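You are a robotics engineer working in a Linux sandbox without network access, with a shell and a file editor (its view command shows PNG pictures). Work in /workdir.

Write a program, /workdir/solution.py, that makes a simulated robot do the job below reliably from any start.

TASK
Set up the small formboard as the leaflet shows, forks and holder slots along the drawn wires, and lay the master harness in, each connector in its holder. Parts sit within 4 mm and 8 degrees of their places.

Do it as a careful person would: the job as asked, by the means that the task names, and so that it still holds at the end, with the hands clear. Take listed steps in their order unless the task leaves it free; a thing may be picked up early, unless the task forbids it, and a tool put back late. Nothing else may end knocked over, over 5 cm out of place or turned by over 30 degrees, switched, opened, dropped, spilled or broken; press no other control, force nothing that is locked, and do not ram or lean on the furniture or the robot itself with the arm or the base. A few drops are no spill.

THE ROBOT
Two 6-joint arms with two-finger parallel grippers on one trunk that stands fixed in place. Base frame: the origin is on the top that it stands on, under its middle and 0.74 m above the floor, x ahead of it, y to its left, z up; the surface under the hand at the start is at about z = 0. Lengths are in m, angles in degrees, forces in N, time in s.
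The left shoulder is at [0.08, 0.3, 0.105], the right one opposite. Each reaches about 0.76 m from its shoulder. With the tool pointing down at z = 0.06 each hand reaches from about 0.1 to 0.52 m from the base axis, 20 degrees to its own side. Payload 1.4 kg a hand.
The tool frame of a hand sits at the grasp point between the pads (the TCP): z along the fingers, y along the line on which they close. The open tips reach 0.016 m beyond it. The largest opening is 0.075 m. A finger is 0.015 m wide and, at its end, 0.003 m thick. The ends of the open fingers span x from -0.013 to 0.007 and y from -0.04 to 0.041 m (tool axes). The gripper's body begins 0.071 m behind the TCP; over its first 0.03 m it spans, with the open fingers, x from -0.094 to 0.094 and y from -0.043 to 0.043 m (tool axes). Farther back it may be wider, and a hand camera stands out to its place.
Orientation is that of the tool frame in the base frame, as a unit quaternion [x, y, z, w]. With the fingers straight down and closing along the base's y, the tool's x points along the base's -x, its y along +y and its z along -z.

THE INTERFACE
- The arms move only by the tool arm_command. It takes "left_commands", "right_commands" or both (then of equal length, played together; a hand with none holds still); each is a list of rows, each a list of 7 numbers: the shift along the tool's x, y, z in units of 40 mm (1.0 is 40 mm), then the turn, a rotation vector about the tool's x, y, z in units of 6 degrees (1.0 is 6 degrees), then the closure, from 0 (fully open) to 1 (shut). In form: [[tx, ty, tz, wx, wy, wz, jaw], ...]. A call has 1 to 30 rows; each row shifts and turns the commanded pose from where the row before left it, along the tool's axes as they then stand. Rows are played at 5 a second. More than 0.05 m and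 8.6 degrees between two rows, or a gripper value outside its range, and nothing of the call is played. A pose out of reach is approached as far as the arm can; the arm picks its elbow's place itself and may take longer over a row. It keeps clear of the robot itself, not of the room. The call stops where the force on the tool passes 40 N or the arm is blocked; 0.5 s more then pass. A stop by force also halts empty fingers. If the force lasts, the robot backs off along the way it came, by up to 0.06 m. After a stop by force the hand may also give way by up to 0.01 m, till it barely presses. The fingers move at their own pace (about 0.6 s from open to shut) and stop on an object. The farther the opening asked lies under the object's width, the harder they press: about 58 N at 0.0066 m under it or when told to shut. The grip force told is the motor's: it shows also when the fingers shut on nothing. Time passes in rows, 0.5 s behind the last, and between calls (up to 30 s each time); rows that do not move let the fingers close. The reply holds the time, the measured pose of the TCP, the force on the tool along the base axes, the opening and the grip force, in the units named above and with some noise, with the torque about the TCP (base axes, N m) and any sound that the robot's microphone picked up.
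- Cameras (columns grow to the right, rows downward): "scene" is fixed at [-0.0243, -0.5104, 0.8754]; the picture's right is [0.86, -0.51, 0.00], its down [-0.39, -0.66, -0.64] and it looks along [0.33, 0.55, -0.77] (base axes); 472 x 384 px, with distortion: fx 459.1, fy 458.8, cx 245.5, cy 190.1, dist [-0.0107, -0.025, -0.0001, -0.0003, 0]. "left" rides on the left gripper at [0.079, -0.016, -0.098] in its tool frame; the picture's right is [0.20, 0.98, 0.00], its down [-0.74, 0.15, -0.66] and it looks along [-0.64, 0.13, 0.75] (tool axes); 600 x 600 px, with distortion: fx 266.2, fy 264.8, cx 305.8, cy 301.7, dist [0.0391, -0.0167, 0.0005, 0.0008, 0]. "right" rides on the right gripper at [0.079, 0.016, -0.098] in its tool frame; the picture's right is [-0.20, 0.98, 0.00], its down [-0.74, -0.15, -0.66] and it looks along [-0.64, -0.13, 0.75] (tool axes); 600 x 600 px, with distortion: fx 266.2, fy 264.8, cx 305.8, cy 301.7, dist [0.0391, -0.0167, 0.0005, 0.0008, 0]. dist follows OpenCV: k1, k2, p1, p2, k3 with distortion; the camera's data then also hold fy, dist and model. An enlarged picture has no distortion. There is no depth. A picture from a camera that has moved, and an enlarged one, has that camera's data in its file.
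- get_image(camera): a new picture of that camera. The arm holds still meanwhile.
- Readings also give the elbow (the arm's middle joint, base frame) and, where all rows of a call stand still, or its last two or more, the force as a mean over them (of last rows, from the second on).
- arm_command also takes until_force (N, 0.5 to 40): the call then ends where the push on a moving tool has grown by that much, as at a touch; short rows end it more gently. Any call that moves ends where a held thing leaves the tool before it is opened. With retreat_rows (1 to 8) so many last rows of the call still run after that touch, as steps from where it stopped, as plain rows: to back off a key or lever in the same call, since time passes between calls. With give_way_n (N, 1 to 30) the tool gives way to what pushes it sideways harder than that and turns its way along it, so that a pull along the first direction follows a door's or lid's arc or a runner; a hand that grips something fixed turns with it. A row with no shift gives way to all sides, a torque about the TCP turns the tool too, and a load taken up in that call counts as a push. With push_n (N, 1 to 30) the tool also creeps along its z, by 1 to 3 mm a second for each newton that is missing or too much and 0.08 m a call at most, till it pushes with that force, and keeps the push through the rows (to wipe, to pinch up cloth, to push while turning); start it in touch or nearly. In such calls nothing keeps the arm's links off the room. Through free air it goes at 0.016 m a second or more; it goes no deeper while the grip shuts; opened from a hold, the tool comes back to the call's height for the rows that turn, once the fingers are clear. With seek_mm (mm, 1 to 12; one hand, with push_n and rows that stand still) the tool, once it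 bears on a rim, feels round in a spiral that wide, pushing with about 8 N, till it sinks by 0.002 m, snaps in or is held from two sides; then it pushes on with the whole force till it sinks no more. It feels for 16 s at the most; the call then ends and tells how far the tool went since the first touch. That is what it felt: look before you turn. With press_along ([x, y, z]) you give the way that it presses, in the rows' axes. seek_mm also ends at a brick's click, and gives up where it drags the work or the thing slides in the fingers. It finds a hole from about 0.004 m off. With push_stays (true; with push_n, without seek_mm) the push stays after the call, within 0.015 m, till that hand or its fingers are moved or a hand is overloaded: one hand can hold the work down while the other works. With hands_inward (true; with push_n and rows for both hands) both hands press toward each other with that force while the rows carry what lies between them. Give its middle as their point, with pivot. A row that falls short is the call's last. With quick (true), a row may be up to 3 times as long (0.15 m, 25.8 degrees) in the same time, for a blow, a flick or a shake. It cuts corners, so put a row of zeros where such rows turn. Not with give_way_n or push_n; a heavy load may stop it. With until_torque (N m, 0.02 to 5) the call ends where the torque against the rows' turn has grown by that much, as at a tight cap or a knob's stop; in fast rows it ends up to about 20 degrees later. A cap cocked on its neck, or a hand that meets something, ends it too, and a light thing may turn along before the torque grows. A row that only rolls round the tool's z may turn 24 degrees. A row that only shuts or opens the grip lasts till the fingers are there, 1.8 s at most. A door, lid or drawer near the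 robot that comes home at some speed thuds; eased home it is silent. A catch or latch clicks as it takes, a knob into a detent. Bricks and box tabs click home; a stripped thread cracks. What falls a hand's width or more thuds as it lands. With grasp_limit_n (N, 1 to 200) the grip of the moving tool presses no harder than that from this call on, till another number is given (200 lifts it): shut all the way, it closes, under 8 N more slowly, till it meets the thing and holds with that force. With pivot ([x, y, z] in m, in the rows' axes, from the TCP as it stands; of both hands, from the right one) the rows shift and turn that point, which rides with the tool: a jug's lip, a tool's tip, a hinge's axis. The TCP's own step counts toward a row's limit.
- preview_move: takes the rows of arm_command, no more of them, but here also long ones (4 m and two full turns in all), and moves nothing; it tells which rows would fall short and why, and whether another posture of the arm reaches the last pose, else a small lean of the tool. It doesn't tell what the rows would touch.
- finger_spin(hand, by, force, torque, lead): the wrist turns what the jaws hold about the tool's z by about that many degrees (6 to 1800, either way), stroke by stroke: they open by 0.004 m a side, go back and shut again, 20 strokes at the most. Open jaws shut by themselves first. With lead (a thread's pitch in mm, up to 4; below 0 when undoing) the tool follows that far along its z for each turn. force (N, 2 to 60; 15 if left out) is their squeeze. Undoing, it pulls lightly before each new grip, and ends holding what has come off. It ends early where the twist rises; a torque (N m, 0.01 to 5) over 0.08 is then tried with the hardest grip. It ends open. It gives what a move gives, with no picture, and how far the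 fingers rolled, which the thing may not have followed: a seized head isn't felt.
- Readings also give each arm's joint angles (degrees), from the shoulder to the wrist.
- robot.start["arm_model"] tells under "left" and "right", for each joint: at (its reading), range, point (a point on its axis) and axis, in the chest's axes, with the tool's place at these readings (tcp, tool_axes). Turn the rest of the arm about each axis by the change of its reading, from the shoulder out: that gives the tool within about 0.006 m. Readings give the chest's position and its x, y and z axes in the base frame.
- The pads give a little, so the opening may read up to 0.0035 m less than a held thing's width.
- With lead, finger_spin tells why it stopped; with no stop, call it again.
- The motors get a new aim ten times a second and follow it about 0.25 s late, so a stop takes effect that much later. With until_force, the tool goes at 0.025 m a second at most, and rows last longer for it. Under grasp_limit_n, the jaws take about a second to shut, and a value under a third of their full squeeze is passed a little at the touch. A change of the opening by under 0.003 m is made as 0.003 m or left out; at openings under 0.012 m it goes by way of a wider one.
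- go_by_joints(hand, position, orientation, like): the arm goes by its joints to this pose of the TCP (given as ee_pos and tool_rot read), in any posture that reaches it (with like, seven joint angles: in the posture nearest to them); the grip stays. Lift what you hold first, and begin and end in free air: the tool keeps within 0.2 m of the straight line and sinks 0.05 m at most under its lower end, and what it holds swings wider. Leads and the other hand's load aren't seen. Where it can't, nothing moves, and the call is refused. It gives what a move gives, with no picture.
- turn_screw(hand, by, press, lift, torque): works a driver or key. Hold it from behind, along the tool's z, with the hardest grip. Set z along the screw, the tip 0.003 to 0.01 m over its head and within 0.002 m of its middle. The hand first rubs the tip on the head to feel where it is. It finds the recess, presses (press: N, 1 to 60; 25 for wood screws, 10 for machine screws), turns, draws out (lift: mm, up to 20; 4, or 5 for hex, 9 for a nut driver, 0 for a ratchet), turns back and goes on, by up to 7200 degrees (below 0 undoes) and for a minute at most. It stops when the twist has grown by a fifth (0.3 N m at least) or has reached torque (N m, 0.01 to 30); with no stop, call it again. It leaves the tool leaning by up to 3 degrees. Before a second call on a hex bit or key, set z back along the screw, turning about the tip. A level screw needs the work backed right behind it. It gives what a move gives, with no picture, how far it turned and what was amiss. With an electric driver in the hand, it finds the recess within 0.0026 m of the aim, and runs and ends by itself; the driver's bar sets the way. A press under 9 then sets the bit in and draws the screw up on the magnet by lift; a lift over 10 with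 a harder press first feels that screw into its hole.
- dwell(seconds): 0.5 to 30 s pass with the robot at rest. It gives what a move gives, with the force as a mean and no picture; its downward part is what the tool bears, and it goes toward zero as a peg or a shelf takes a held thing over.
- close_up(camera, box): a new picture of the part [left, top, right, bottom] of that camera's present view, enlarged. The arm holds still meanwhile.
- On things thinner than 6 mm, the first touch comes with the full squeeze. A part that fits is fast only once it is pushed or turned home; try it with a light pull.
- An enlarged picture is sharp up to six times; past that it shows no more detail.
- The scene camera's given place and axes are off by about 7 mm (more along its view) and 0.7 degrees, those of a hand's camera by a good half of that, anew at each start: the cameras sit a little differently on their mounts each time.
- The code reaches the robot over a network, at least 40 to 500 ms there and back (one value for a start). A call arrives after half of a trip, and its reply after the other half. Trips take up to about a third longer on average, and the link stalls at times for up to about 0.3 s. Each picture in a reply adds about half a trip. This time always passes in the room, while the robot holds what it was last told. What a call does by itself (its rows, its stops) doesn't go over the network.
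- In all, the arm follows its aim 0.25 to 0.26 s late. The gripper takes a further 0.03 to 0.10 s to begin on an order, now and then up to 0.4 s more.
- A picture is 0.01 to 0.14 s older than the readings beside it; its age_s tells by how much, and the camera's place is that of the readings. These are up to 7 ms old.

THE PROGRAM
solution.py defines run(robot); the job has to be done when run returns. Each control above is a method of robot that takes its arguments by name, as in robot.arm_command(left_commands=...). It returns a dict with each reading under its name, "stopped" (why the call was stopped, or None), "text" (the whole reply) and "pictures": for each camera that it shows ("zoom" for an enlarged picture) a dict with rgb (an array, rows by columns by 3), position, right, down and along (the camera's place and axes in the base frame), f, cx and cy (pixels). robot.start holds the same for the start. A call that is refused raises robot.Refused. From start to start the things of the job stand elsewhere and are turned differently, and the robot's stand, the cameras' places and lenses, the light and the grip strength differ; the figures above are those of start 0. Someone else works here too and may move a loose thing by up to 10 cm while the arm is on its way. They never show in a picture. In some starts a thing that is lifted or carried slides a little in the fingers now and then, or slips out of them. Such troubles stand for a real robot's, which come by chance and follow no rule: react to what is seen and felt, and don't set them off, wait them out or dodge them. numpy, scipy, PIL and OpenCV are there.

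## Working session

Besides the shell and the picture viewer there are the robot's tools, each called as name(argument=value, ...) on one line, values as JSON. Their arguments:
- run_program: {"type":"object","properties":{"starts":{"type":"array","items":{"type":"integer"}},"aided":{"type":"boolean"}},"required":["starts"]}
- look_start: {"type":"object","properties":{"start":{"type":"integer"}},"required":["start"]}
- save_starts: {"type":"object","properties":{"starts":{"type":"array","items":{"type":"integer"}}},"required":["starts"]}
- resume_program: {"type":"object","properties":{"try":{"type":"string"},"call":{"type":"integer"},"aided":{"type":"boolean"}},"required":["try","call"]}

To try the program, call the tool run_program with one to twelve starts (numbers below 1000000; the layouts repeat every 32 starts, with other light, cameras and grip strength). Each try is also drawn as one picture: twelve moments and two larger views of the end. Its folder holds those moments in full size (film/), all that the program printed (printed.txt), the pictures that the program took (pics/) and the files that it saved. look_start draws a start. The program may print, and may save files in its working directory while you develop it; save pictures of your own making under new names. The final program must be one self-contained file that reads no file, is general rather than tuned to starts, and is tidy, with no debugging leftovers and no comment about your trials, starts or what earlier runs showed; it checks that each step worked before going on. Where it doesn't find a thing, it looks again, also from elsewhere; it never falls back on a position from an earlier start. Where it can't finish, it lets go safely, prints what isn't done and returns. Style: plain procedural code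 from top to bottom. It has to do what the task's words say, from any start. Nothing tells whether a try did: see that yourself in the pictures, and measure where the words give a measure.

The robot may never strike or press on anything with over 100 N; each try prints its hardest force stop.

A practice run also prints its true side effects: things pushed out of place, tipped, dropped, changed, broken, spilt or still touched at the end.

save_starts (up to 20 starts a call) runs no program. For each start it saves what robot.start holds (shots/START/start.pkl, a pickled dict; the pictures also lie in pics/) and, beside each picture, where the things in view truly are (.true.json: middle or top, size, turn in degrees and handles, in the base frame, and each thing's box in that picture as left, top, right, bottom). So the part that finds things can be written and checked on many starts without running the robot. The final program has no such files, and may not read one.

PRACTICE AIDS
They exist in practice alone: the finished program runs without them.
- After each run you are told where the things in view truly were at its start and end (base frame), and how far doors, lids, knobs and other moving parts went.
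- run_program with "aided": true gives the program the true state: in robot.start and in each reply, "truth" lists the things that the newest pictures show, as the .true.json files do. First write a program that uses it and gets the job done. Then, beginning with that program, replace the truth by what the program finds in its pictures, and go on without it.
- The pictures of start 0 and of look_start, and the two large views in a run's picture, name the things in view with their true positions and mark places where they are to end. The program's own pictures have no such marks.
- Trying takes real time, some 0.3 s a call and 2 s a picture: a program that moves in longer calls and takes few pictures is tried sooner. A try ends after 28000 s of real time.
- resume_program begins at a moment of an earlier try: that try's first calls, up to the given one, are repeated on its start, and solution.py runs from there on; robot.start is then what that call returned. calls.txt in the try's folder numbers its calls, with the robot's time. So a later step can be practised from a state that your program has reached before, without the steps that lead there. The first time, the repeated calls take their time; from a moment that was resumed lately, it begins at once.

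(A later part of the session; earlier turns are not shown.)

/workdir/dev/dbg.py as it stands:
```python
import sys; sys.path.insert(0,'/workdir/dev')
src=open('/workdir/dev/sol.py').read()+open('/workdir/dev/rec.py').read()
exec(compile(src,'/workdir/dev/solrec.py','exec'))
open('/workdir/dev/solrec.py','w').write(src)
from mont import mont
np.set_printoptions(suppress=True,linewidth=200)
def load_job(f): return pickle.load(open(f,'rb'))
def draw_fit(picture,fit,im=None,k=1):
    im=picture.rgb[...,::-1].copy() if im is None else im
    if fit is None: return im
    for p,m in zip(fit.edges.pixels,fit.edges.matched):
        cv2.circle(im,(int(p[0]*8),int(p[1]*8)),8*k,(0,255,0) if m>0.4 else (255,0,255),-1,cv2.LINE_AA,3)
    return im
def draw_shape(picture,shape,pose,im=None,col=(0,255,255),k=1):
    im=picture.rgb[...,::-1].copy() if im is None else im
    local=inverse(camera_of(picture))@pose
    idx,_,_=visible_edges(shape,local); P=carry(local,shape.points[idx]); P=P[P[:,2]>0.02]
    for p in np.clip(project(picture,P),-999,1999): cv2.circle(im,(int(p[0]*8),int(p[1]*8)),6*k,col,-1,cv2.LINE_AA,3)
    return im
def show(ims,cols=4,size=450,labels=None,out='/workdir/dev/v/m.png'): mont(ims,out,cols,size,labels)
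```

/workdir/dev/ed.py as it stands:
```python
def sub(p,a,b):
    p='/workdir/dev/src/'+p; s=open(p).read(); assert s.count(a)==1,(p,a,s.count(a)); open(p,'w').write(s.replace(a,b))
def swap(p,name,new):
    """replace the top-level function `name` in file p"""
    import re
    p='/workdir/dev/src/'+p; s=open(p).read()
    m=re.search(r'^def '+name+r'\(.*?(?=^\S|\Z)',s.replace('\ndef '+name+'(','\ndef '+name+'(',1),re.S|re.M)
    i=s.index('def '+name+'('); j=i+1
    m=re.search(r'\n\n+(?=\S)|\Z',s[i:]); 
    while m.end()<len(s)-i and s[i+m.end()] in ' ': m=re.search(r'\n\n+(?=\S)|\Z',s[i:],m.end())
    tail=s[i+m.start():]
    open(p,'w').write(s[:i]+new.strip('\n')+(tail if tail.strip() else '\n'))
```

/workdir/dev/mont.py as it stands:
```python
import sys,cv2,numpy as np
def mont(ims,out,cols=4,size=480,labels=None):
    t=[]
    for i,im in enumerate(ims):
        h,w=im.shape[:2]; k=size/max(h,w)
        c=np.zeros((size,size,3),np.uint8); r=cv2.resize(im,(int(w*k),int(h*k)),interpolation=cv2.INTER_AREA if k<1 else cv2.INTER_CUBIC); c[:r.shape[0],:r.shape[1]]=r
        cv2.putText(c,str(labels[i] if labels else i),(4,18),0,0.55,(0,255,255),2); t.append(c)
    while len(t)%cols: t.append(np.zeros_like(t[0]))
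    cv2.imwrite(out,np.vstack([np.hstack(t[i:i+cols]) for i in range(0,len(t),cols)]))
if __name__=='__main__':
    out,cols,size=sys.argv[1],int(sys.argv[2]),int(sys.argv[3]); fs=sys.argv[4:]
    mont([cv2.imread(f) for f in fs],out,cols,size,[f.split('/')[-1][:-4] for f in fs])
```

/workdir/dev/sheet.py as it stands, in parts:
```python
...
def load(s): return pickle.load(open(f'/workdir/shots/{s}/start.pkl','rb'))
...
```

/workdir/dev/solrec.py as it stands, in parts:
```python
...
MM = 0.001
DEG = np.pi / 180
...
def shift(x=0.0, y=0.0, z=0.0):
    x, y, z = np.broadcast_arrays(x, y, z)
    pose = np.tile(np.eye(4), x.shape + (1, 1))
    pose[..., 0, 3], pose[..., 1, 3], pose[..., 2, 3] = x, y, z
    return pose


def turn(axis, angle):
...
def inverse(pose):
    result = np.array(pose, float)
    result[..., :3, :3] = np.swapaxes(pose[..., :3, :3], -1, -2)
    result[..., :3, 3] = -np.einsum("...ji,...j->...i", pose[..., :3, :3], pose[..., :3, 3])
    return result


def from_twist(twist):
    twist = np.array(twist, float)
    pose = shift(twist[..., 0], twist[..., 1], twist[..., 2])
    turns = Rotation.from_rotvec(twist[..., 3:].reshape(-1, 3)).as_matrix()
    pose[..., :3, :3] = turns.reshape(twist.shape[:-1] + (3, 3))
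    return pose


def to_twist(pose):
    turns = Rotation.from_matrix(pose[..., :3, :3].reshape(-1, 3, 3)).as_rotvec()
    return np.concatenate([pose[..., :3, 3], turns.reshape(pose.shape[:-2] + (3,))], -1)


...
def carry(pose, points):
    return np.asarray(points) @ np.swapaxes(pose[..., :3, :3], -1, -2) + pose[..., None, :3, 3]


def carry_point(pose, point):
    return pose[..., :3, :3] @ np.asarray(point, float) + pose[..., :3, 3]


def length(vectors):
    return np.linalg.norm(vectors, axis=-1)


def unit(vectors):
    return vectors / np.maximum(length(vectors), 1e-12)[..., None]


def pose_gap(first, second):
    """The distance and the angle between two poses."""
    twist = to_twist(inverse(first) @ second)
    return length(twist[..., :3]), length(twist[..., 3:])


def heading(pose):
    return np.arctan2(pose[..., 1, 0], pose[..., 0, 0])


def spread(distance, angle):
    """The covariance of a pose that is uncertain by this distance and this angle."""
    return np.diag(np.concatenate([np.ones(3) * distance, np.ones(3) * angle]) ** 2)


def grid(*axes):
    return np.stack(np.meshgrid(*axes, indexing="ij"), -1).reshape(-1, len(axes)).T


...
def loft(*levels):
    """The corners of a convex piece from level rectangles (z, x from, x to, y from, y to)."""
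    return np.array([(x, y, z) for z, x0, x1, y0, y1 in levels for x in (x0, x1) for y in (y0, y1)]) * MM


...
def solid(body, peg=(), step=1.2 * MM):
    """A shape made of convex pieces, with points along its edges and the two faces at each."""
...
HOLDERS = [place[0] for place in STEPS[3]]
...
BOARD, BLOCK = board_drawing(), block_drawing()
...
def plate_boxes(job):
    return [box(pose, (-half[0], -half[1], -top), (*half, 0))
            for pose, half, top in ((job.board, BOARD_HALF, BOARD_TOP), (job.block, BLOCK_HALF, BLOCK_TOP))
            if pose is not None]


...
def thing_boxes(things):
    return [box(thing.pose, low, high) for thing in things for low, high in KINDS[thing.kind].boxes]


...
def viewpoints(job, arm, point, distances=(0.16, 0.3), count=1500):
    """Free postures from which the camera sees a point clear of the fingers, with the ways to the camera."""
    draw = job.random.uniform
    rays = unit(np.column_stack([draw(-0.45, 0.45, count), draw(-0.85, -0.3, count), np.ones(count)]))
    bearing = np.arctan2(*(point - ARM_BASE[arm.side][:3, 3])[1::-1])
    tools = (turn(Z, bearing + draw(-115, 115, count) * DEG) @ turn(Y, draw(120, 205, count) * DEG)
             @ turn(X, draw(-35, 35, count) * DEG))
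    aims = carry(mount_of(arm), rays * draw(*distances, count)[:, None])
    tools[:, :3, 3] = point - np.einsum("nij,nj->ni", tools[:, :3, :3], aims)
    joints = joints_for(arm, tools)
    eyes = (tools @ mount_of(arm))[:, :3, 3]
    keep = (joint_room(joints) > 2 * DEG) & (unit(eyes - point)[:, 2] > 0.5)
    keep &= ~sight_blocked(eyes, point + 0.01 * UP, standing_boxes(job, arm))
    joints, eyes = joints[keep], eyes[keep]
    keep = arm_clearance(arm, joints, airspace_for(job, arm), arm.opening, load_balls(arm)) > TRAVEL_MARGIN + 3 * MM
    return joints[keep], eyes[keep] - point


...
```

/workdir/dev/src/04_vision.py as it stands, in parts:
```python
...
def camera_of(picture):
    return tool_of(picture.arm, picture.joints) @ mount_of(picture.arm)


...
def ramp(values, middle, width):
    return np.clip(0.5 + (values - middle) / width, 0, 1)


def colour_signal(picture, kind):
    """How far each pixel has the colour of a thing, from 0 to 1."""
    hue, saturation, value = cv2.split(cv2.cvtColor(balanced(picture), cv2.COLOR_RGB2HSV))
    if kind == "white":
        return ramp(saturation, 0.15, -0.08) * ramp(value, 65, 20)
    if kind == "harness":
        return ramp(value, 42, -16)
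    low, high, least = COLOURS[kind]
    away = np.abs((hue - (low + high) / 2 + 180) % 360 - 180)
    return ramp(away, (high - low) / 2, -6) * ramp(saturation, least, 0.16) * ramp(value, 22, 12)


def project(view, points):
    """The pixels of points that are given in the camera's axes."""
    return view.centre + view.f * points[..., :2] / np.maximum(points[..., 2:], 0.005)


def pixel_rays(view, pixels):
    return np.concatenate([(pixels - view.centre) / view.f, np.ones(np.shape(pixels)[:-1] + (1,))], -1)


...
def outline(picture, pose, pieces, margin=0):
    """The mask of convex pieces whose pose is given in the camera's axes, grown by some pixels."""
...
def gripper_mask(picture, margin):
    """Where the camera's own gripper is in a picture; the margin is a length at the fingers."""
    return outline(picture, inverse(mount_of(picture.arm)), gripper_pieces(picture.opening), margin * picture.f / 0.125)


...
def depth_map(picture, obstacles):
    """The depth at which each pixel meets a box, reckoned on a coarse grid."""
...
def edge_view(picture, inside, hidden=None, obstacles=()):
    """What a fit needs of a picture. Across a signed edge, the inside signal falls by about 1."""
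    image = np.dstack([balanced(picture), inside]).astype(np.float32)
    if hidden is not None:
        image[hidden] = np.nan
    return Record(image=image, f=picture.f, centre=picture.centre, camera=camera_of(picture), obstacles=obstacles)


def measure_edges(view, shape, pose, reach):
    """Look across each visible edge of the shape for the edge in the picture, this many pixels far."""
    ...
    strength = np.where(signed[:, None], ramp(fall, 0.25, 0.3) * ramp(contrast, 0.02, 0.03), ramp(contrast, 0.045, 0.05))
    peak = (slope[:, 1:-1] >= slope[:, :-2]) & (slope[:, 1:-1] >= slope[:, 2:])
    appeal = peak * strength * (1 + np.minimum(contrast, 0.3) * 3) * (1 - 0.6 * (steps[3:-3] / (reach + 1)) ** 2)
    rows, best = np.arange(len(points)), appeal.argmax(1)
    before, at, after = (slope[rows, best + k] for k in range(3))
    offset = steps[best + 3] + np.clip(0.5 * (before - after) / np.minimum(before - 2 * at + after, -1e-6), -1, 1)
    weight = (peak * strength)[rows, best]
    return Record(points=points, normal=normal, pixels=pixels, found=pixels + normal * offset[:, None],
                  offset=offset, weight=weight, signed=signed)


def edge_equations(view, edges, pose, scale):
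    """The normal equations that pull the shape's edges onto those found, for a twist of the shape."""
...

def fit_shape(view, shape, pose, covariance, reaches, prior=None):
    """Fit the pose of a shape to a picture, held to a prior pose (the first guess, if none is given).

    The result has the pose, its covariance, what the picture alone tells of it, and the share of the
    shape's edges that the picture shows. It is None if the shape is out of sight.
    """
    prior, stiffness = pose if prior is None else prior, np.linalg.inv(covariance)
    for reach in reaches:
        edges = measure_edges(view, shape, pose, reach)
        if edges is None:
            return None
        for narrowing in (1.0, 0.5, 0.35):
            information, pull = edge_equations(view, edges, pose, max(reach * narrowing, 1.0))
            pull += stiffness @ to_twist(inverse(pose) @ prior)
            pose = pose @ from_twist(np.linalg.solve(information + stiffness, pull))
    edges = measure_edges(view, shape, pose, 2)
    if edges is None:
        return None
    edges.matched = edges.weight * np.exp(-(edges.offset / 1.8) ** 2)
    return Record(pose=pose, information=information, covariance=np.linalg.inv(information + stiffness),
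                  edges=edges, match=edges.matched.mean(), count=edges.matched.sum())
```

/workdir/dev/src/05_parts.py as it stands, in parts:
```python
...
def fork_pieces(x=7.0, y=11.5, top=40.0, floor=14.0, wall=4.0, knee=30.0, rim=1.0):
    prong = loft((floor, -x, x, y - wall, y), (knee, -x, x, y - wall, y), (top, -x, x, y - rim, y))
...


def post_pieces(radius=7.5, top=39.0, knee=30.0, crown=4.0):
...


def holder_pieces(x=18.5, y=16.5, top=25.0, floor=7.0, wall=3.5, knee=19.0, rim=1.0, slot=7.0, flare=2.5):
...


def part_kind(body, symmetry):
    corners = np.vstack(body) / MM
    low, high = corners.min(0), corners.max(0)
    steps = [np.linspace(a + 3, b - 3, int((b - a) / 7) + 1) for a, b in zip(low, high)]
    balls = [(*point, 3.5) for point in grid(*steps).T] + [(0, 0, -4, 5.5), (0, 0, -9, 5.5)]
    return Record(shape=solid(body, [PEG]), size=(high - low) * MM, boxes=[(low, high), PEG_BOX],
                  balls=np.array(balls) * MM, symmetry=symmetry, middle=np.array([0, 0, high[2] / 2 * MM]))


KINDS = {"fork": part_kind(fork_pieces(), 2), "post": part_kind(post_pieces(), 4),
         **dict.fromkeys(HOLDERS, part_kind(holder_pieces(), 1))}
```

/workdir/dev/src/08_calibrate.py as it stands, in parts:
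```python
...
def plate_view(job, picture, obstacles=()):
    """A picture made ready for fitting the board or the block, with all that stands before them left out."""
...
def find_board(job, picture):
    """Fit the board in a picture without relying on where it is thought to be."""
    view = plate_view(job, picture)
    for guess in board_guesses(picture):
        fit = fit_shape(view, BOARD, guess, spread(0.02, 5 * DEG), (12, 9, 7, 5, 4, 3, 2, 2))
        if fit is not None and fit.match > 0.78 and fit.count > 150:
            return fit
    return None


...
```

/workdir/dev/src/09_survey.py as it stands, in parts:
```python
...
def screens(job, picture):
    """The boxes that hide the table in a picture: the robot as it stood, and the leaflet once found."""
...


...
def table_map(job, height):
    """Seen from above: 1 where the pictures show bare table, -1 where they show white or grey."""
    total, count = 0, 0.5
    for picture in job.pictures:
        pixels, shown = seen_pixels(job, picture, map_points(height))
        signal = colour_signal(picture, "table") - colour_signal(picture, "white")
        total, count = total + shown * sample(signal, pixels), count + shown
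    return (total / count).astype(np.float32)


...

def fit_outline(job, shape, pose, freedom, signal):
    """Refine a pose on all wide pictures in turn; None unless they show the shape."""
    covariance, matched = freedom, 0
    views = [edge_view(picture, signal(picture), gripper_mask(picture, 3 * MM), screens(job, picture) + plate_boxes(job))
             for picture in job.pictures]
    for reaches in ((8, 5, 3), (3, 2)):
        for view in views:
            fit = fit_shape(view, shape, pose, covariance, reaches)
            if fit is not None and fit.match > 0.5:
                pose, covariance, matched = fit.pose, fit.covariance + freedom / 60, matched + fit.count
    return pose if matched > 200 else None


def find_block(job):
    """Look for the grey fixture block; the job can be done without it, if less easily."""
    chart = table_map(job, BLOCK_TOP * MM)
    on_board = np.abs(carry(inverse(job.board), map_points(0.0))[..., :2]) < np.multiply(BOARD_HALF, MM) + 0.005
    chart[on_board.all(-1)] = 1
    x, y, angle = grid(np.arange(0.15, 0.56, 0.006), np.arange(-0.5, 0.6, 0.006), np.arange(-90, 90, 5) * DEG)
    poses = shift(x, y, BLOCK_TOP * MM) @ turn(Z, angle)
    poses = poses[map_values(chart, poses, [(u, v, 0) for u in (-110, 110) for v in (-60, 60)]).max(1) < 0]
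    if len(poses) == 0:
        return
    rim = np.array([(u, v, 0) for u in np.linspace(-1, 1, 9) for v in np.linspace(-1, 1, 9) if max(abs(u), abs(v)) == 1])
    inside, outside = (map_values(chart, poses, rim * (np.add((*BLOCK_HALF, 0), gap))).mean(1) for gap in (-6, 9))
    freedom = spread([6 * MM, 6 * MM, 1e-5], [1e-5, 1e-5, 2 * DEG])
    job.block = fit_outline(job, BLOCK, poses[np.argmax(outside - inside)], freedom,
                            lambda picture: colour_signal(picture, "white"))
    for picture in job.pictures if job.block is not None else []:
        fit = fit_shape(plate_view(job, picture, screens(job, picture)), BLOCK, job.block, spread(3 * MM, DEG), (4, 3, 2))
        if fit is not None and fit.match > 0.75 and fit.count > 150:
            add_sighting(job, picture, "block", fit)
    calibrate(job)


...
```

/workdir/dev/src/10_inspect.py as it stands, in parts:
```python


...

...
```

View /workdir/dev/v/m.png

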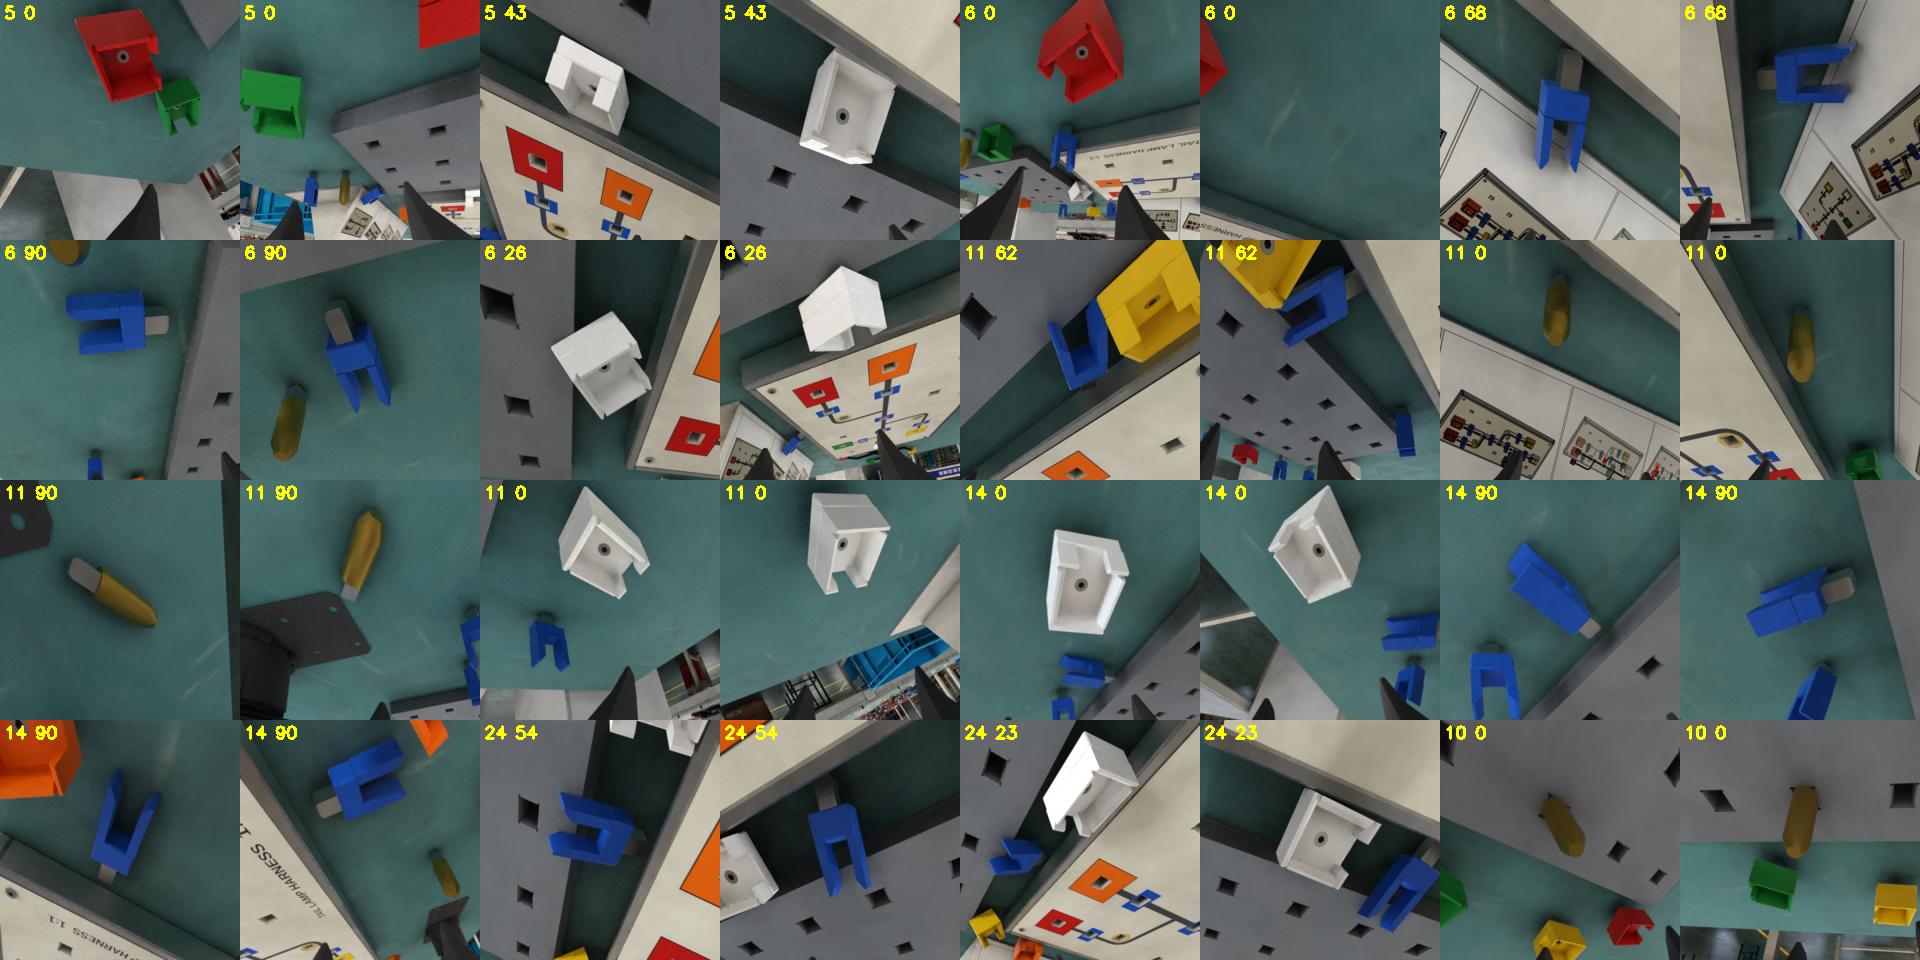

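```bash
cd /workdir/dev; python3 - <<'E'
from ed import *
sub('04_vision.py','''    if kind == "white":
        return ramp(saturation, 0.15, -0.08) * ramp(value, 65, 20)
''','''    if kind == "white":
        return ramp(saturation, 0.095, -0.04) * ramp(value, 125, 50)
    if kind == "pale":
        return ramp(saturation, 0.15, -0.08) * ramp(value, 65, 20)
''')
swap('04_vision.py','fit_shape','''
def fit_shape(views, shape, pose, covariance, reaches, prior=None, noise=np.zeros((6, 6))):
    """Fit the pose of a shape to pictures, held to a prior pose (the first guess, if none is given).

    Each picture may see the shape off that pose by the given noise. The result has the pose, its
    covariance, what the pictures alone tell of it, and the share of the shape's edges that they show.
    """
    prior, stiffness = pose if prior is None else prior, np.linalg.inv(covariance)
    sights, information = [Record(view=view, pose=pose) for view in views], np.zeros((6, 6))
    for reach in (*reaches, None):
        for sight in sights:
            sight.edges = measure_edges(sight.view, shape, sight.pose, reach or 2)
        sights = [sight for sight in sights if sight.edges is not None]
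        for narrowing in (1.0, 0.5, 0.35) if reach and sights else ():
            for sight in sights:
                told, pull = edge_equations(sight.view, sight.edges, sight.pose, max(reach * narrowing, 1.0))
                softening = np.linalg.inv(np.eye(6) + told @ noise)
                sight.told = softening @ told
                sight.pull = softening @ pull - sight.told @ to_twist(inverse(sight.pose) @ pose)
            information = sum(sight.told for sight in sights)
            pull = sum(sight.pull for sight in sights) + stiffness @ to_twist(inverse(pose) @ prior)
            step = np.linalg.solve(information + stiffness, pull)
            pose = pose @ from_twist(step)
            for sight in sights:
                sight.pose = pose @ from_twist(noise @ (sight.pull - sight.told @ step))
    matched = np.concatenate([[0]] + [sight.edges.matched for sight in sights])
    return Record(pose=pose, information=information, covariance=np.linalg.inv(information + stiffness),
                  sights=sights, match=matched.mean(), count=matched.sum())
''')
sub('04_vision.py','offset=offset, weight=weight, signed=signed)','weight=weight, signed=signed, matched=weight * np.exp(-(offset / 1.8) ** 2))')
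sub('08_calibrate.py','fit_shape(view, BOARD','fit_shape([view], BOARD')
sub('08_calibrate.py','if fit is not None and fit.match > 0.78','if fit.match > 0.82')
swap('09_survey.py','fit_outline','''
def fit_outline(job, shape, pose, freedom, inside):
    """Refine a pose on all wide pictures; None unless they show the shape."""
    views = [edge_view(picture, colour_signal(picture, inside), gripper_mask(picture, 3 * MM),
                       screens(job, picture) + plate_boxes(job)) for picture in job.pictures]
    fit = fit_shape(views, shape, pose, freedom, (8, 5, 3, 2), noise=spread(MM, 0.1 * DEG))
    return fit.pose if fit.match > 0.35 and fit.count > 200 else None
''')
s=open('/workdir/dev/src/09_survey.py').read()
s=s.replace('''freedom,
                            lambda picture: colour_signal(picture, "white"))''','freedom, "pale")').replace('''freedom,
                       lambda picture: colour_signal(picture, "table"))''','freedom, "table")').replace('colour_signal(picture, "white")','colour_signal(picture, "pale")')
s=s.replace('fit_shape(plate_view(job, picture, screens(job, picture)), BLOCK','fit_shape([plate_view(job, picture, screens(job, picture))], BLOCK').replace('if fit is not None and fit.match > 0.75','if fit.match > 0.75')
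open('/workdir/dev/src/09_survey.py','w').write(s)
s=open('dbg.py').read()
s=s.replace('''    for p,m in zip(fit.edges.pixels,fit.edges.matched):''','''    ss=[s for s in fit.sights if np.allclose(s.view.camera,camera_of(picture),atol=2e-3) and s.view.f==picture.f] or fit.sights[:len(fit.sights)==1]
    for p,m in (zip(ss[0].edges.pixels,ss[0].edges.matched) if ss else []):''')
open('dbg.py','w').write(s)
sub('05_parts.py','''def part_kind(body, symmetry):''','''def resting_turns(spins):
    """Ways a part may stand, lean or lie: upright first, then by tilt, bearing and spin about its own axis."""
    tilt, bearing, spin = grid(np.array([22, 45, 67, 90]), np.arange(0, 360, 15), np.array(spins)) * DEG
    yaws = turn(Z, np.arange(0, 180, 10 if len(spins) > 1 else 180) * DEG)
    return np.concatenate([yaws, turn(Z, bearing) @ turn(Y, tilt) @ turn(Z, spin), yaws @ turn(X, np.pi)])


def part_kind(body, symmetry, blob, spins):''')
sub('05_parts.py','''middle=np.array([0, 0, high[2] / 2 * MM]))''','''middle=np.array([0, 0, high[2] / 2 * MM]),
                  blob=blob or body, turns=resting_turns(spins))''')
sub('05_parts.py','''KINDS = {"fork": part_kind(fork_pieces(), 2), "post": part_kind(post_pieces(), 4),
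         **dict.fromkeys(HOLDERS, part_kind(holder_pieces(), 1))}''','''HOLDER_BLOB = [loft((0, -18.5, 18.5, -16.5, 16.5), (25, -18.5, 18.5, -16.5, 16.5))]
KINDS = {"fork": part_kind(fork_pieces(), 2, None, range(0, 180, 30)), "post": part_kind(post_pieces(), 4, None, [0]),
         **dict.fromkeys(HOLDERS, part_kind(holder_pieces(), 1, HOLDER_BLOB, range(0, 180, 30)))}''')
E
cat >> src/10_inspect.py <<'E'


def part_view(job, picture, kind, point, others=()):
    """A picture made ready for fitting a part near a point, with a coarse chart of where its colour is."""
    obstacles = screens(job, picture) + plate_boxes(job)
    signal, hidden = colour_signal(picture, kind), gripper_mask(picture, 2 * MM)
    view = edge_view(picture, signal, hidden, obstacles + thing_boxes(others))
    to_camera = inverse(view.camera)
    depth = carry_point(to_camera, point)[2]
    hidden = hidden | (depth_map(picture, view.obstacles) < depth - 0.012)
    twins = [thing for thing in others if thing.kind == kind]
    for thing in twins:
        hidden |= outline(picture, to_camera @ thing.pose, KINDS[kind].shape.body, 2)
    hidden |= outline(picture, to_camera @ job.board, mark_pieces(kind), 2) & (depth_map(picture, obstacles) < 9)
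    view.shrink = depth / picture.f / (1.2 * MM)
    view.chart = cv2.resize(np.where(hidden, 0, 2 * signal - 1).astype(np.float32), None,
                            fx=view.shrink, fy=view.shrink, interpolation=cv2.INTER_AREA)
    return view


def mark_pieces(kind):
    """The marks on the board that could be taken for a part of this kind."""
    alike = ("post", "yellow") if kind in ("post", "yellow") else (kind,)
    halves = {"fork": (9, 14), "post": (11, 11)}
    return [carry(shift(x * MM, y * MM) @ turn(Z, angle * DEG), loft((0, -u, u, -v, v)))
            for name, x, y, angle in PLACES if name in alike for u, v in [halves.get(name, (22, 20))]]


def chart_overlap(view, kind, poses, slack):
    """For each pose, the most colour that its silhouette covers when slid a little, and the pixel of its middle."""
    to_camera = inverse(view.camera) @ poses
    middles = project(view, carry_point(to_camera, KINDS[kind].middle))
    anchor = np.round((middles[0] + 0.5) * view.shrink - 0.5)
    pieces = [((project(view, carry(to_camera, piece)) + 0.5) * view.shrink - 0.5 - anchor + 32) * 8
              for piece in KINDS[kind].blob]
    patch = cv2.warpAffine(view.chart, np.column_stack([np.eye(2), 32 + slack - anchor]), (65 + 2 * slack,) * 2)
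    scores, slides = [], []
    for index in range(len(poses)):
        mask = np.zeros((65, 65), np.float32)
        for piece in pieces:
            cv2.fillConvexPoly(mask, cv2.convexHull(piece[index].round().astype(np.int32)), 1, shift=3)
        _, score, _, slide = cv2.minMaxLoc(cv2.matchTemplate(patch, mask, cv2.TM_CCORR))
        scores.append(score)
        slides.append(slide)
    return np.array(scores), middles + (np.array(slides) - slack) / view.shrink


def part_guesses(views, kind, point, count):
    """Poses of a part near a point whose silhouettes best cover its colour in all views."""
    turns, middle = KINDS[kind].turns, KINDS[kind].middle
    poses = shift(*point) @ turns @ shift(*-middle)
    normal, pull, scores, lines = np.tile(0.02 * np.eye(3), (len(poses), 1, 1)), 0.02 * point, 0, []
    for view in views:
        score, pixels = chart_overlap(view, kind, poses, 14)
        ways = unit(pixel_rays(view, pixels) @ view.camera[:3, :3].T)
        across = np.eye(3) - ways[:, :, None] * ways[:, None]
        normal, pull, scores = normal + across, pull + across @ view.camera[:3, 3], scores + score
        lines.append((across, view.camera[:3, 3]))
    middles = np.linalg.solve(normal, pull[..., None])[..., 0]
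    for across, eye in lines:
        scores = scores - 12 * length(np.einsum("nij,nj->ni", across, middles - eye)) / MM
    poses = shift(*middles.T) @ turns @ shift(*-middle)
    upright = turns[:, 2, 2] > 0.99
    chosen = []
    for index in np.argsort(-scores - 0.06 * upright * scores.max()):
        if len(chosen) < count and all(pose_gap(poses[index], poses[other])[1] > 24 * DEG for other in chosen):
            chosen.append(index)
    spins = {1: (0, 180), 2: (0,), 4: (0, 30, 60)}[KINDS[kind].symmetry]
    return [poses[index] @ turn(Z, spin * DEG) for index in chosen for spin in spins]


def fit_part(views, kind, guess, covariance, reaches):
    """Fit a part and rate the fit: by the edges that it explains and by the colour that it covers."""
    fit = fit_shape(views, KINDS[kind].shape, guess, covariance, reaches, noise=spread(0.7 * MM, 0.15 * DEG))
    fit.cover = sum(chart_overlap(sight.view, kind, sight.pose[None], 1)[0][0] for sight in fit.sights)
    fit.score = fit.cover + 2 * fit.count * fit.match
    return fit


def find_part(views, kind, point):
    """The best fit of a part near a point, however it may stand or lie."""
    guesses = part_guesses(views, kind, point, 3 if kind == "post" else 10)
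    fits = [fit_part(views, kind, guess, spread(4 * MM, 15 * DEG), (20, 14, 9, 6)) for guess in guesses]
    fits = sorted(fits, key=lambda fit: -fit.score)[:4]
    guesses = [fit.pose for fit in fits] + [fits[0].pose @ turn(Z, spin * DEG) for spin in (90, 180, 270) if kind in HOLDERS]
    fits = [fit_part(views, kind, guess, spread(4 * MM, 15 * DEG), (14, 9, 6, 4, 3, 2)) for guess in guesses]
    return max(fits, key=lambda fit: fit.score)
E
python3 build.py; cat > /tmp/t.py <<'E'
exec(open('/workdir/dev/dbg.py').read())
ims=[];lab=[];out=[]
for r in map(int,sys.argv[1:]):
    job=load_job(f'/workdir/runs/009_start{r}/job.pkl')
    for t,pics in job.close:
        if not pics: continue
        kind={'routing fork':'fork','corner post':'post'}.get(t['name'])
        if kind is None:
            def at(p,k):
                u=project(p,carry_point(inverse(camera_of(p)),t['p'])).astype(int); return colour_signal(p,k)[max(u[1]-40,0):u[1]+40,max(u[0]-40,0):u[0]+40].mean()
            kind=max(HOLDERS,key=lambda k:sum(at(p,k) for p in pics))
        t0=time.time(); views=[part_view(job,p,kind,t['p']) for p in pics]
        fit=find_part(views,kind,t['p']+np.random.normal(0,0.003,3))
        T=inverse(job.to_mine)@fit.pose; top=KINDS[kind].size[2]
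        c=carry_point(T,[0,0,(top-0.014)/2])
        print(r,kind.ljust(6),'m %.2f n %4d cov %4d'%(fit.match,fit.count,fit.cover),'d',((c-t['centre'])*1000).round(1),'tilt',t['tilt'],round(np.degrees(np.arccos(T[2,2])),1),'yaw',round((heading(T)/DEG-t['yaw']+45)%(360/KINDS[kind].symmetry)-45,1),'%.1fs'%(time.time()-t0))
        out.append((r,kind,t,fit.pose,fit.match,pics))
        ims.append(draw_fit(pics[0],fit,k=2)); lab.append(f"{r} {t['tilt']} {fit.match:.2f}")
    pickle.dump([o[:5] for o in out if o[0]==r],open(f'/tmp/fits{r}.pkl','wb'))
show(ims[:28],7,275,lab)
E
python3 /tmp/t.py 24 14 > /tmp/a.txt & python3 /tmp/t.py 6 11 > /tmp/b.txt; wait; cat /tmp/a.txt /tmp/b.txt
```

```text
24 fork   m 0.52 n  465 cov 1871 d [-0.8 -0.8 -1.7] tilt 54 53.9 yaw -0.0 2.0s
24 white  m 0.57 n  699 cov 2588 d [-1.   0.4 -0.9] tilt 23 22.7 yaw 180.5 3.1s
24 yellow m 0.55 n  666 cov 3757 d [-0.5 -0.8 -2.2] tilt 35 35.3 yaw 180.3 3.0s
24 orange m 0.53 n  550 cov 3785 d [-0.2 -0.5 -2.3] tilt 0 0.7 yaw 180.3 3.1s
24 fork   m 0.48 n  414 cov 1739 d [-0.3 -0.1  0.1] tilt 0 0.3 yaw 0.4 2.0s
24 fork   m 0.53 n  469 cov 1753 d [-0.8 -0.1  1.3] tilt 0 0.3 yaw -0.6 2.0s
24 fork   m 0.56 n  400 cov 1638 d [-0.4  0.4 -1. ] tilt 0 0.4 yaw -0.0 1.9s
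24 red    m 0.55 n  674 cov 3581 d [ 0.2  1.2 -0.8] tilt 0 0.7 yaw 180.0 3.0s
24 post   m 0.77 n  339 cov  895 d [-0.7  1.  -0.8] tilt 0 0.1 yaw 1.5 1.0s
24 fork   m 0.64 n  412 cov 1463 d [-0.2 -0.1 -0.6] tilt 0 0.2 yaw 0.2 1.8s
24 fork   m 0.51 n  456 cov 1959 d [ 0.1  1.  -0.6] tilt 0 0.2 yaw 0.7 1.9s
24 green  m 0.60 n  562 cov 3098 d [-0.6  0.3 -1.1] tilt 90 90.4 yaw -8.0 2.8s
24 fork   m 0.58 n  526 cov 1980 d [ 0.3  0.  -0.1] tilt 0 0.1 yaw -0.5 2.1s
24 post   m 0.74 n  353 cov 1084 d [-0.4  1.  -1.3] tilt 0 0.2 yaw -4.0 1.0s
14 post   m 0.78 n  357 cov  948 d [ 0.2 -0.5 -0.6] tilt 0 0.1 yaw -4.1 1.0s
14 white  m 0.58 n  731 cov 2928 d [ 1.  -0.1 -0.6] tilt 0 0.4 yaw 180.4 3.2s
14 fork   m 0.54 n  464 cov 1787 d [ 0.3 -0.2 -0. ] tilt 0 0.4 yaw 0.6 2.0s
14 fork   m 0.66 n  559 cov 1901 d [ 0.6 -0.1 -1. ] tilt 90 89.6 yaw 0.4 1.9s
14 red    m 0.62 n  501 cov 2986 d [ 1.1  0.  -0.9] tilt 90 90.0 yaw 179.6 2.7s
14 fork   m 0.57 n  421 cov 1568 d [ 0.8 -0.4  0.2] tilt 0 0.4 yaw -0.4 1.9s
14 yellow m 0.52 n  573 cov 3552 d [ 0.2  0.1 -0.4] tilt 0 0.4 yaw 180.0 2.9s
14 fork   m 0.63 n  467 cov 1514 d [ 0.2 -1.1  0. ] tilt 0 0.1 yaw -0.2 1.9s
14 green  m 0.50 n  521 cov 3841 d [ 0.9 -1.  -1.5] tilt 0 0.7 yaw 179.7 2.9s
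14 fork   m 0.56 n  453 cov 1747 d [ 0.8 -0.1 -0.6] tilt 0 0.5 yaw -0.4 1.9s
14 fork   m 0.55 n  424 cov 1706 d [ 0.4 -1.  -0. ] tilt 0 0.4 yaw -0.3 1.9s
14 orange m 0.54 n  618 cov 3781 d [ 0.  -0.4 -0.5] tilt 0 0.5 yaw 180.5 2.9s
14 post   m 0.70 n  335 cov  999 d [ 0.9 -0.5 -1.2] tilt 0 0.1 yaw 7.6 0.9s
14 fork   m 0.48 n  396 cov 1937 d [ 0.3 -1.1 -0.4] tilt 90 88.8 yaw -20.8 1.8s
6 fork   m 0.53 n  437 cov 1741 d [-0.2  0.  -1. ] tilt 0 0.1 yaw 0.0 1.9s
6 red    m 0.05 n   40 cov -1346 d [-8.7 -2.6  8. ] tilt 0 90.1 yaw 148.1 2.8s
6 fork   m 0.52 n  470 cov 1733 d [-0.3 -0.2 -2. ] tilt 68 67.3 yaw 0.7 1.9s
6 fork   m 0.55 n  475 cov 1811 d [ 0.7  1.1 -0.4] tilt 0 0.2 yaw -0.3 1.9s
6 post   m 0.72 n  328 cov  790 d [-0.4  0.4 -0.7] tilt 0 0.1 yaw -28.6 1.0s
6 fork   m 0.51 n  446 cov 1917 d [-0.2 -0.2  0.1] tilt 90 88.6 yaw -38.2 1.9s
6 orange m 0.60 n  730 cov 4060 d [ 0.8  1.3 -1. ] tilt 0 0.7 yaw 180.6 3.1s
6 post   m 0.78 n  364 cov  924 d [-0.2  0.5 -1. ] tilt 0 0.4 yaw 13.5 0.9s
6 fork   m 0.57 n  468 cov 1556 d [0.  0.8 0.2] tilt 0 0.0 yaw -0.1 1.9s
6 green  m 0.57 n  705 cov 3693 d [ 0.2  0.5 -1.6] tilt 90 90.2 yaw -22.6 2.9s
6 white  m 0.65 n  646 cov 2887 d [ 0.1  1.  -0.7] tilt 26 26.1 yaw 180.3 2.7s
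11 yellow m 0.59 n  655 cov 3854 d [ 1.6  0.4 -1.9] tilt 43 42.5 yaw 179.8 2.9s
11 fork   m 0.54 n  425 cov 1647 d [ 1.4 -0.3 -1.9] tilt 0 0.4 yaw -0.4 1.9s
11 fork   m 0.45 n  362 cov 1710 d [ 0.3  0.7 -1.4] tilt 62 62.1 yaw 1.6 2.2s
11 orange m 0.53 n  633 cov 3455 d [ 1.7 -0.3 -0.7] tilt 0 0.3 yaw 180.6 3.1s
11 green  m 0.60 n  718 cov 3859 d [ 1.3 -1.7 -3.4] tilt 0 0.4 yaw 179.9 3.1s
11 post   m 0.78 n  362 cov  928 d [ 0.8 -1.1 -1.2] tilt 0 0.2 yaw -3.0 1.0s
11 fork   m 0.53 n  437 cov 1750 d [ 1.1 -0.4 -0.1] tilt 0 0.4 yaw 0.1 1.9s
11 red    m 0.51 n  652 cov 3599 d [ 0.5 -0.  -0.5] tilt 0 2.8 yaw 180.1 3.0s
11 fork   m 0.47 n  409 cov 1875 d [ 0.1 -0.2  0.9] tilt 0 0.3 yaw -0.4 1.9s
11 fork   m 0.57 n  432 cov 1710 d [ 0.8 -0.   0.9] tilt 0 0.5 yaw -0.4 1.9s
11 post   m 0.70 n  211 cov  739 d [ 0.6 -1.1 -0.2] tilt 90 89.9 yaw -1.1 0.8s
11 white  m 0.57 n  660 cov 3858 d [ 0.8  0.2 -0.1] tilt 0 0.7 yaw 179.7 3.0s
11 fork   m 0.61 n  463 cov 1818 d [ 1.4  0.3 -1.1] tilt 0 0.3 yaw -0.2 1.9s
11 fork   m 0.53 n  453 cov 1749 d [ 1.  -0.6 -0.7] tilt 0 0.1 yaw -0.1 1.9s
```

View /workdir/dev/v/m.png

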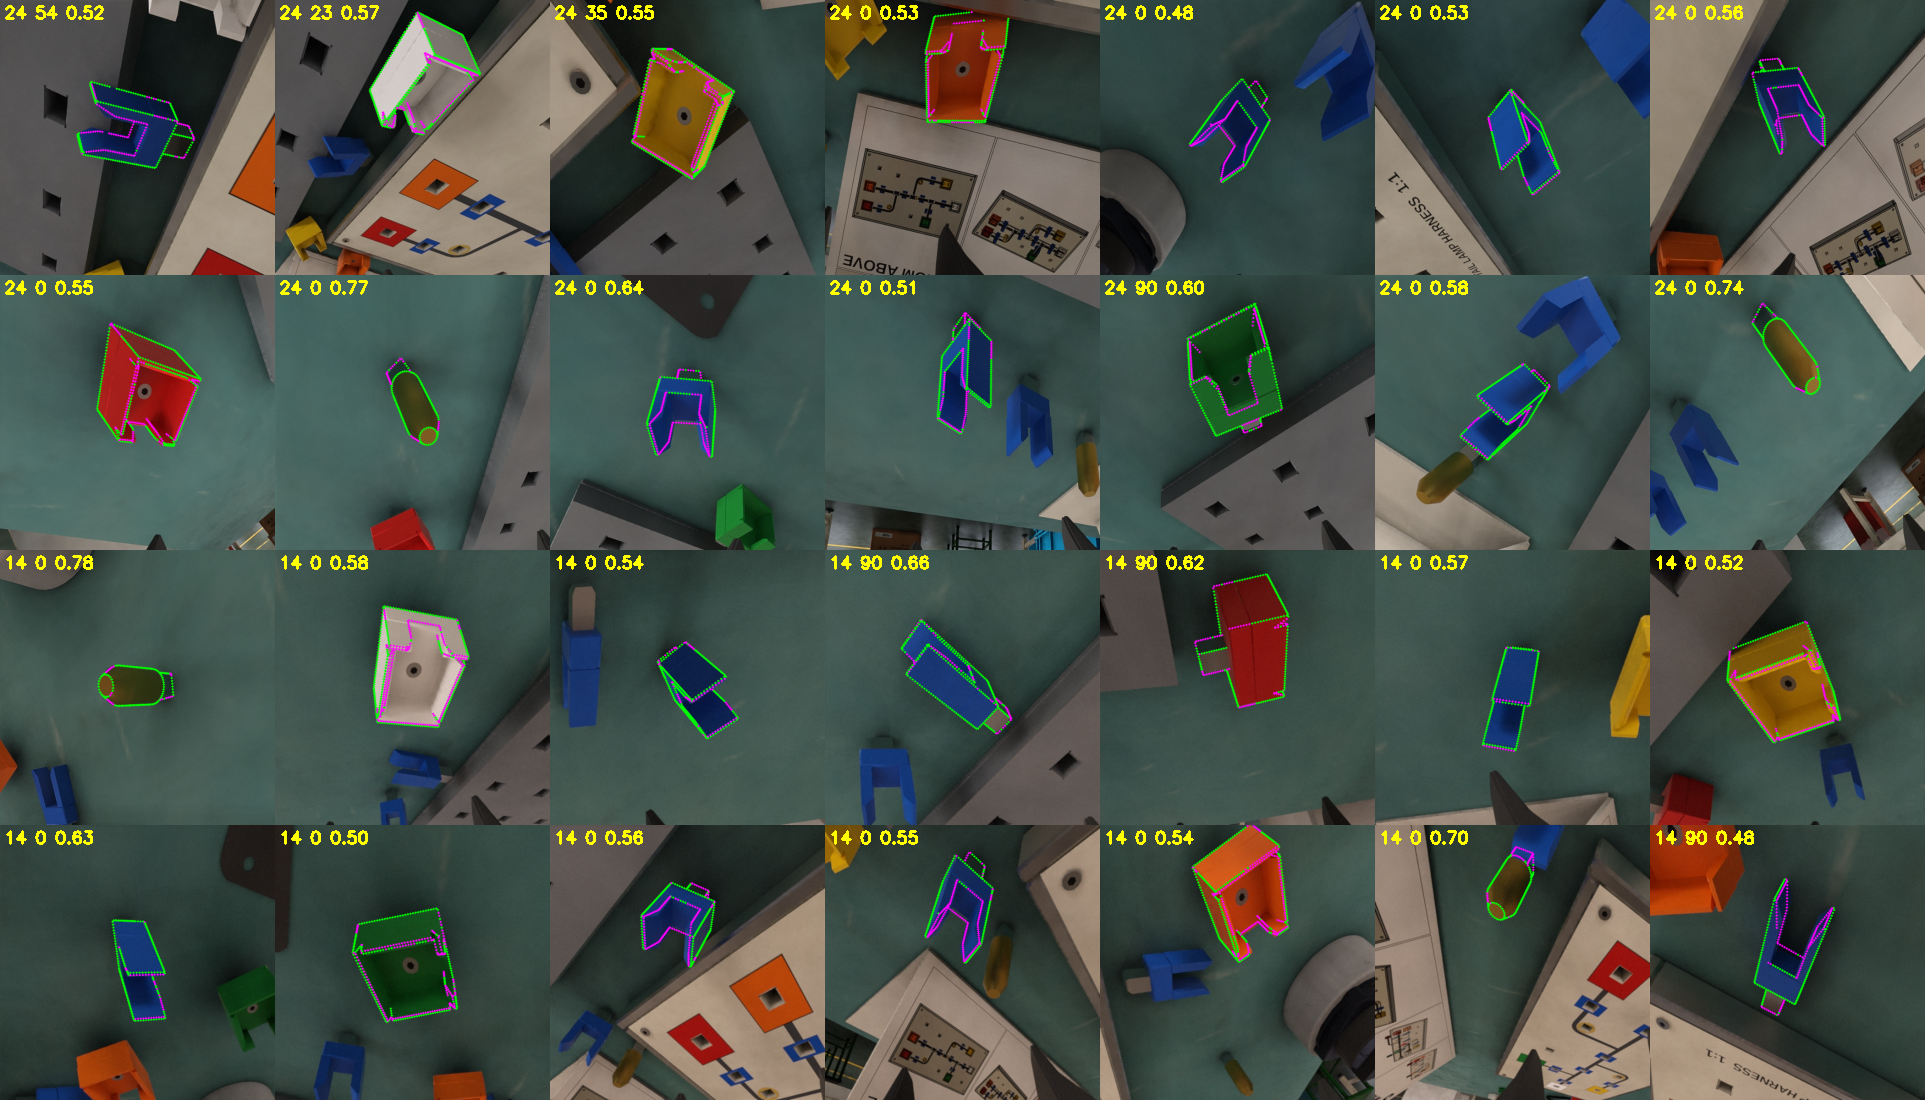

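```bash
cd /workdir/dev; cat > dims.py <<'E'
exec(open('/workdir/dev/dbg.py').read())
which=sys.argv[1]
data=[]
for r in (24,14,6,11):
    job=load_job(f'/workdir/runs/009_start{r}/job.pkl')
    for _,kind,t,pose,m in pickle.load(open(f'/tmp/fits{r}.pkl','rb')):
        if m<0.3 or (kind if kind not in HOLDERS else 'holder')!=which: continue
        if which=='fork' and t['tilt']<3 and len(data)%3: 
            if np.random.default_rng(len(data)+r).random()<0.6: continue
        pics=[p for u,p in job.close if u['centre']==t['centre']][0]
        data.append([[part_view(job,p,kind,t['p']) for p in pics],pose,t,job.to_mine])
data=data[:16]
P={'fork':dict(x=7.0,y=11.5,top=40.0,floor=14.0,wall=5.0,knee=30.0,rim=1.0),'post':dict(radius=7.5,top=39.0,knee=30.0,crown=4.0),
   'holder':dict(x=18.5,y=16.5,top=25.0,floor=7.0,wall=3.5,knee=19.0,rim=1.0,slot=7.0,flare=2.5)}[which]
P.update(ph=5.0,pl=14.0,pc=2.0,pt=4.0)
make={'fork':fork_pieces,'post':post_pieces,'holder':holder_pieces}[which]
def shape_of(P):
    q={k:v for k,v in P.items() if k not in('ph','pl','pc','pt')}; h,t=P['ph'],P['pt']
    return solid(make(**q),[loft((0,-h,h,-h,h),(P['pc']-P['pl'],-h,h,-h,h),(-P['pl'],-t,t,-t,t))])
def score(P,upd=False):
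    sh=shape_of(P); s=[]
    for d in data:
        f=fit_shape(d[0],sh,d[1],spread(4*MM,10*DEG),(5,3) if upd else (4,),noise=spread(0.7*MM,0.15*DEG)); s.append(f.match)
        if upd: d[1]=f.pose
    return np.mean(s)
for sweep,step in enumerate((0.8,0.5,0.25,0.12)):
    best=score(P,True); best=score(P)
    for k in P:
        st=step*(2.5 if k in('knee','floor','pc') else 1)
        for sg in (1,-1):
            moved=False
            for n in range(6):
                Q=dict(P); Q[k]+=sg*st
                if Q[k]<0.15: break
                s=score(Q)
                if s>best: best,P,moved=s,Q,True
                else: break
            if moved: break
    print(which,round(best,3),{k:round(v,2) for k,v in P.items()},flush=True)
score(P,True)
print('z',[round(float(d[1][2,3]*1000),1) for d in data if d[2]['tilt']<1])
E
(python3 dims.py fork; python3 dims.py post) > /tmp/a.txt & python3 dims.py holder; wait; cat /tmp/a.txt
```

```text
holder 0.626 {'x': 18.5, 'y': 16.5, 'top': 25.0, 'floor': 9.0, 'wall': 3.5, 'knee': 19.0, 'rim': 1.8, 'slot': 7.0, 'flare': 0.9, 'ph': 5.0, 'pl': 14.0, 'pc': 4.0, 'pt': 4.0}
holder 0.693 {'x': 18.5, 'y': 16.5, 'top': 25.0, 'floor': 9.0, 'wall': 4.0, 'knee': 20.25, 'rim': 1.8, 'slot': 7.5, 'flare': 0.4, 'ph': 5.0, 'pl': 14.0, 'pc': 2.75, 'pt': 4.0}
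holder 0.698 {'x': 18.5, 'y': 16.5, 'top': 25.0, 'floor': 9.0, 'wall': 4.0, 'knee': 20.25, 'rim': 1.8, 'slot': 7.5, 'flare': 0.4, 'ph': 4.75, 'pl': 14.0, 'pc': 2.12, 'pt': 3.75}
holder 0.707 {'x': 18.5, 'y': 16.5, 'top': 24.88, 'floor': 9.0, 'wall': 4.0, 'knee': 20.25, 'rim': 1.8, 'slot': 7.38, 'flare': 0.16, 'ph': 4.75, 'pl': 14.0, 'pc': 2.12, 'pt': 3.75}
z [12.4, 14.0, 14.2, 14.0, 13.3, 13.9, 13.9, 14.0, 11.5]
fork 0.674 {'x': 7.0, 'y': 11.5, 'top': 40.0, 'floor': 12.0, 'wall': 5.0, 'knee': 34.0, 'rim': 1.8, 'ph': 5.0, 'pl': 14.0, 'pc': 6.0, 'pt': 4.0}
fork 0.683 {'x': 7.0, 'y': 11.5, 'top': 39.5, 'floor': 12.0, 'wall': 5.0, 'knee': 34.0, 'rim': 1.3, 'ph': 5.0, 'pl': 14.0, 'pc': 7.25, 'pt': 4.5}
fork 0.719 {'x': 7.0, 'y': 11.5, 'top': 39.5, 'floor': 12.0, 'wall': 5.0, 'knee': 34.62, 'rim': 1.55, 'ph': 4.75, 'pl': 13.5, 'pc': 3.5, 'pt': 4.5}
fork 0.724 {'x': 7.0, 'y': 11.5, 'top': 39.62, 'floor': 12.3, 'wall': 5.0, 'knee': 34.33, 'rim': 1.55, 'ph': 4.75, 'pl': 13.38, 'pc': 3.5, 'pt': 4.5}
z [14.3, 14.1, 14.0, 14.5, 12.2]
post 0.755 {'radius': 7.5, 'top': 39.0, 'knee': 30.0, 'crown': 4.0, 'ph': 5.0, 'pl': 13.2, 'pc': 4.0, 'pt': 4.0}
post 0.788 {'radius': 7.5, 'top': 39.0, 'knee': 31.25, 'crown': 4.0, 'ph': 5.0, 'pl': 14.2, 'pc': 4.0, 'pt': 4.0}
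post 0.802 {'radius': 7.5, 'top': 39.0, 'knee': 31.25, 'crown': 4.0, 'ph': 4.75, 'pl': 14.2, 'pc': 4.0, 'pt': 4.0}
post 0.816 {'radius': 7.5, 'top': 39.24, 'knee': 31.85, 'crown': 4.0, 'ph': 4.75, 'pl': 14.2, 'pc': 4.0, 'pt': 4.12}
z [13.3, 12.8, 13.5, 12.9, 13.4, 13.0, 12.8]
```

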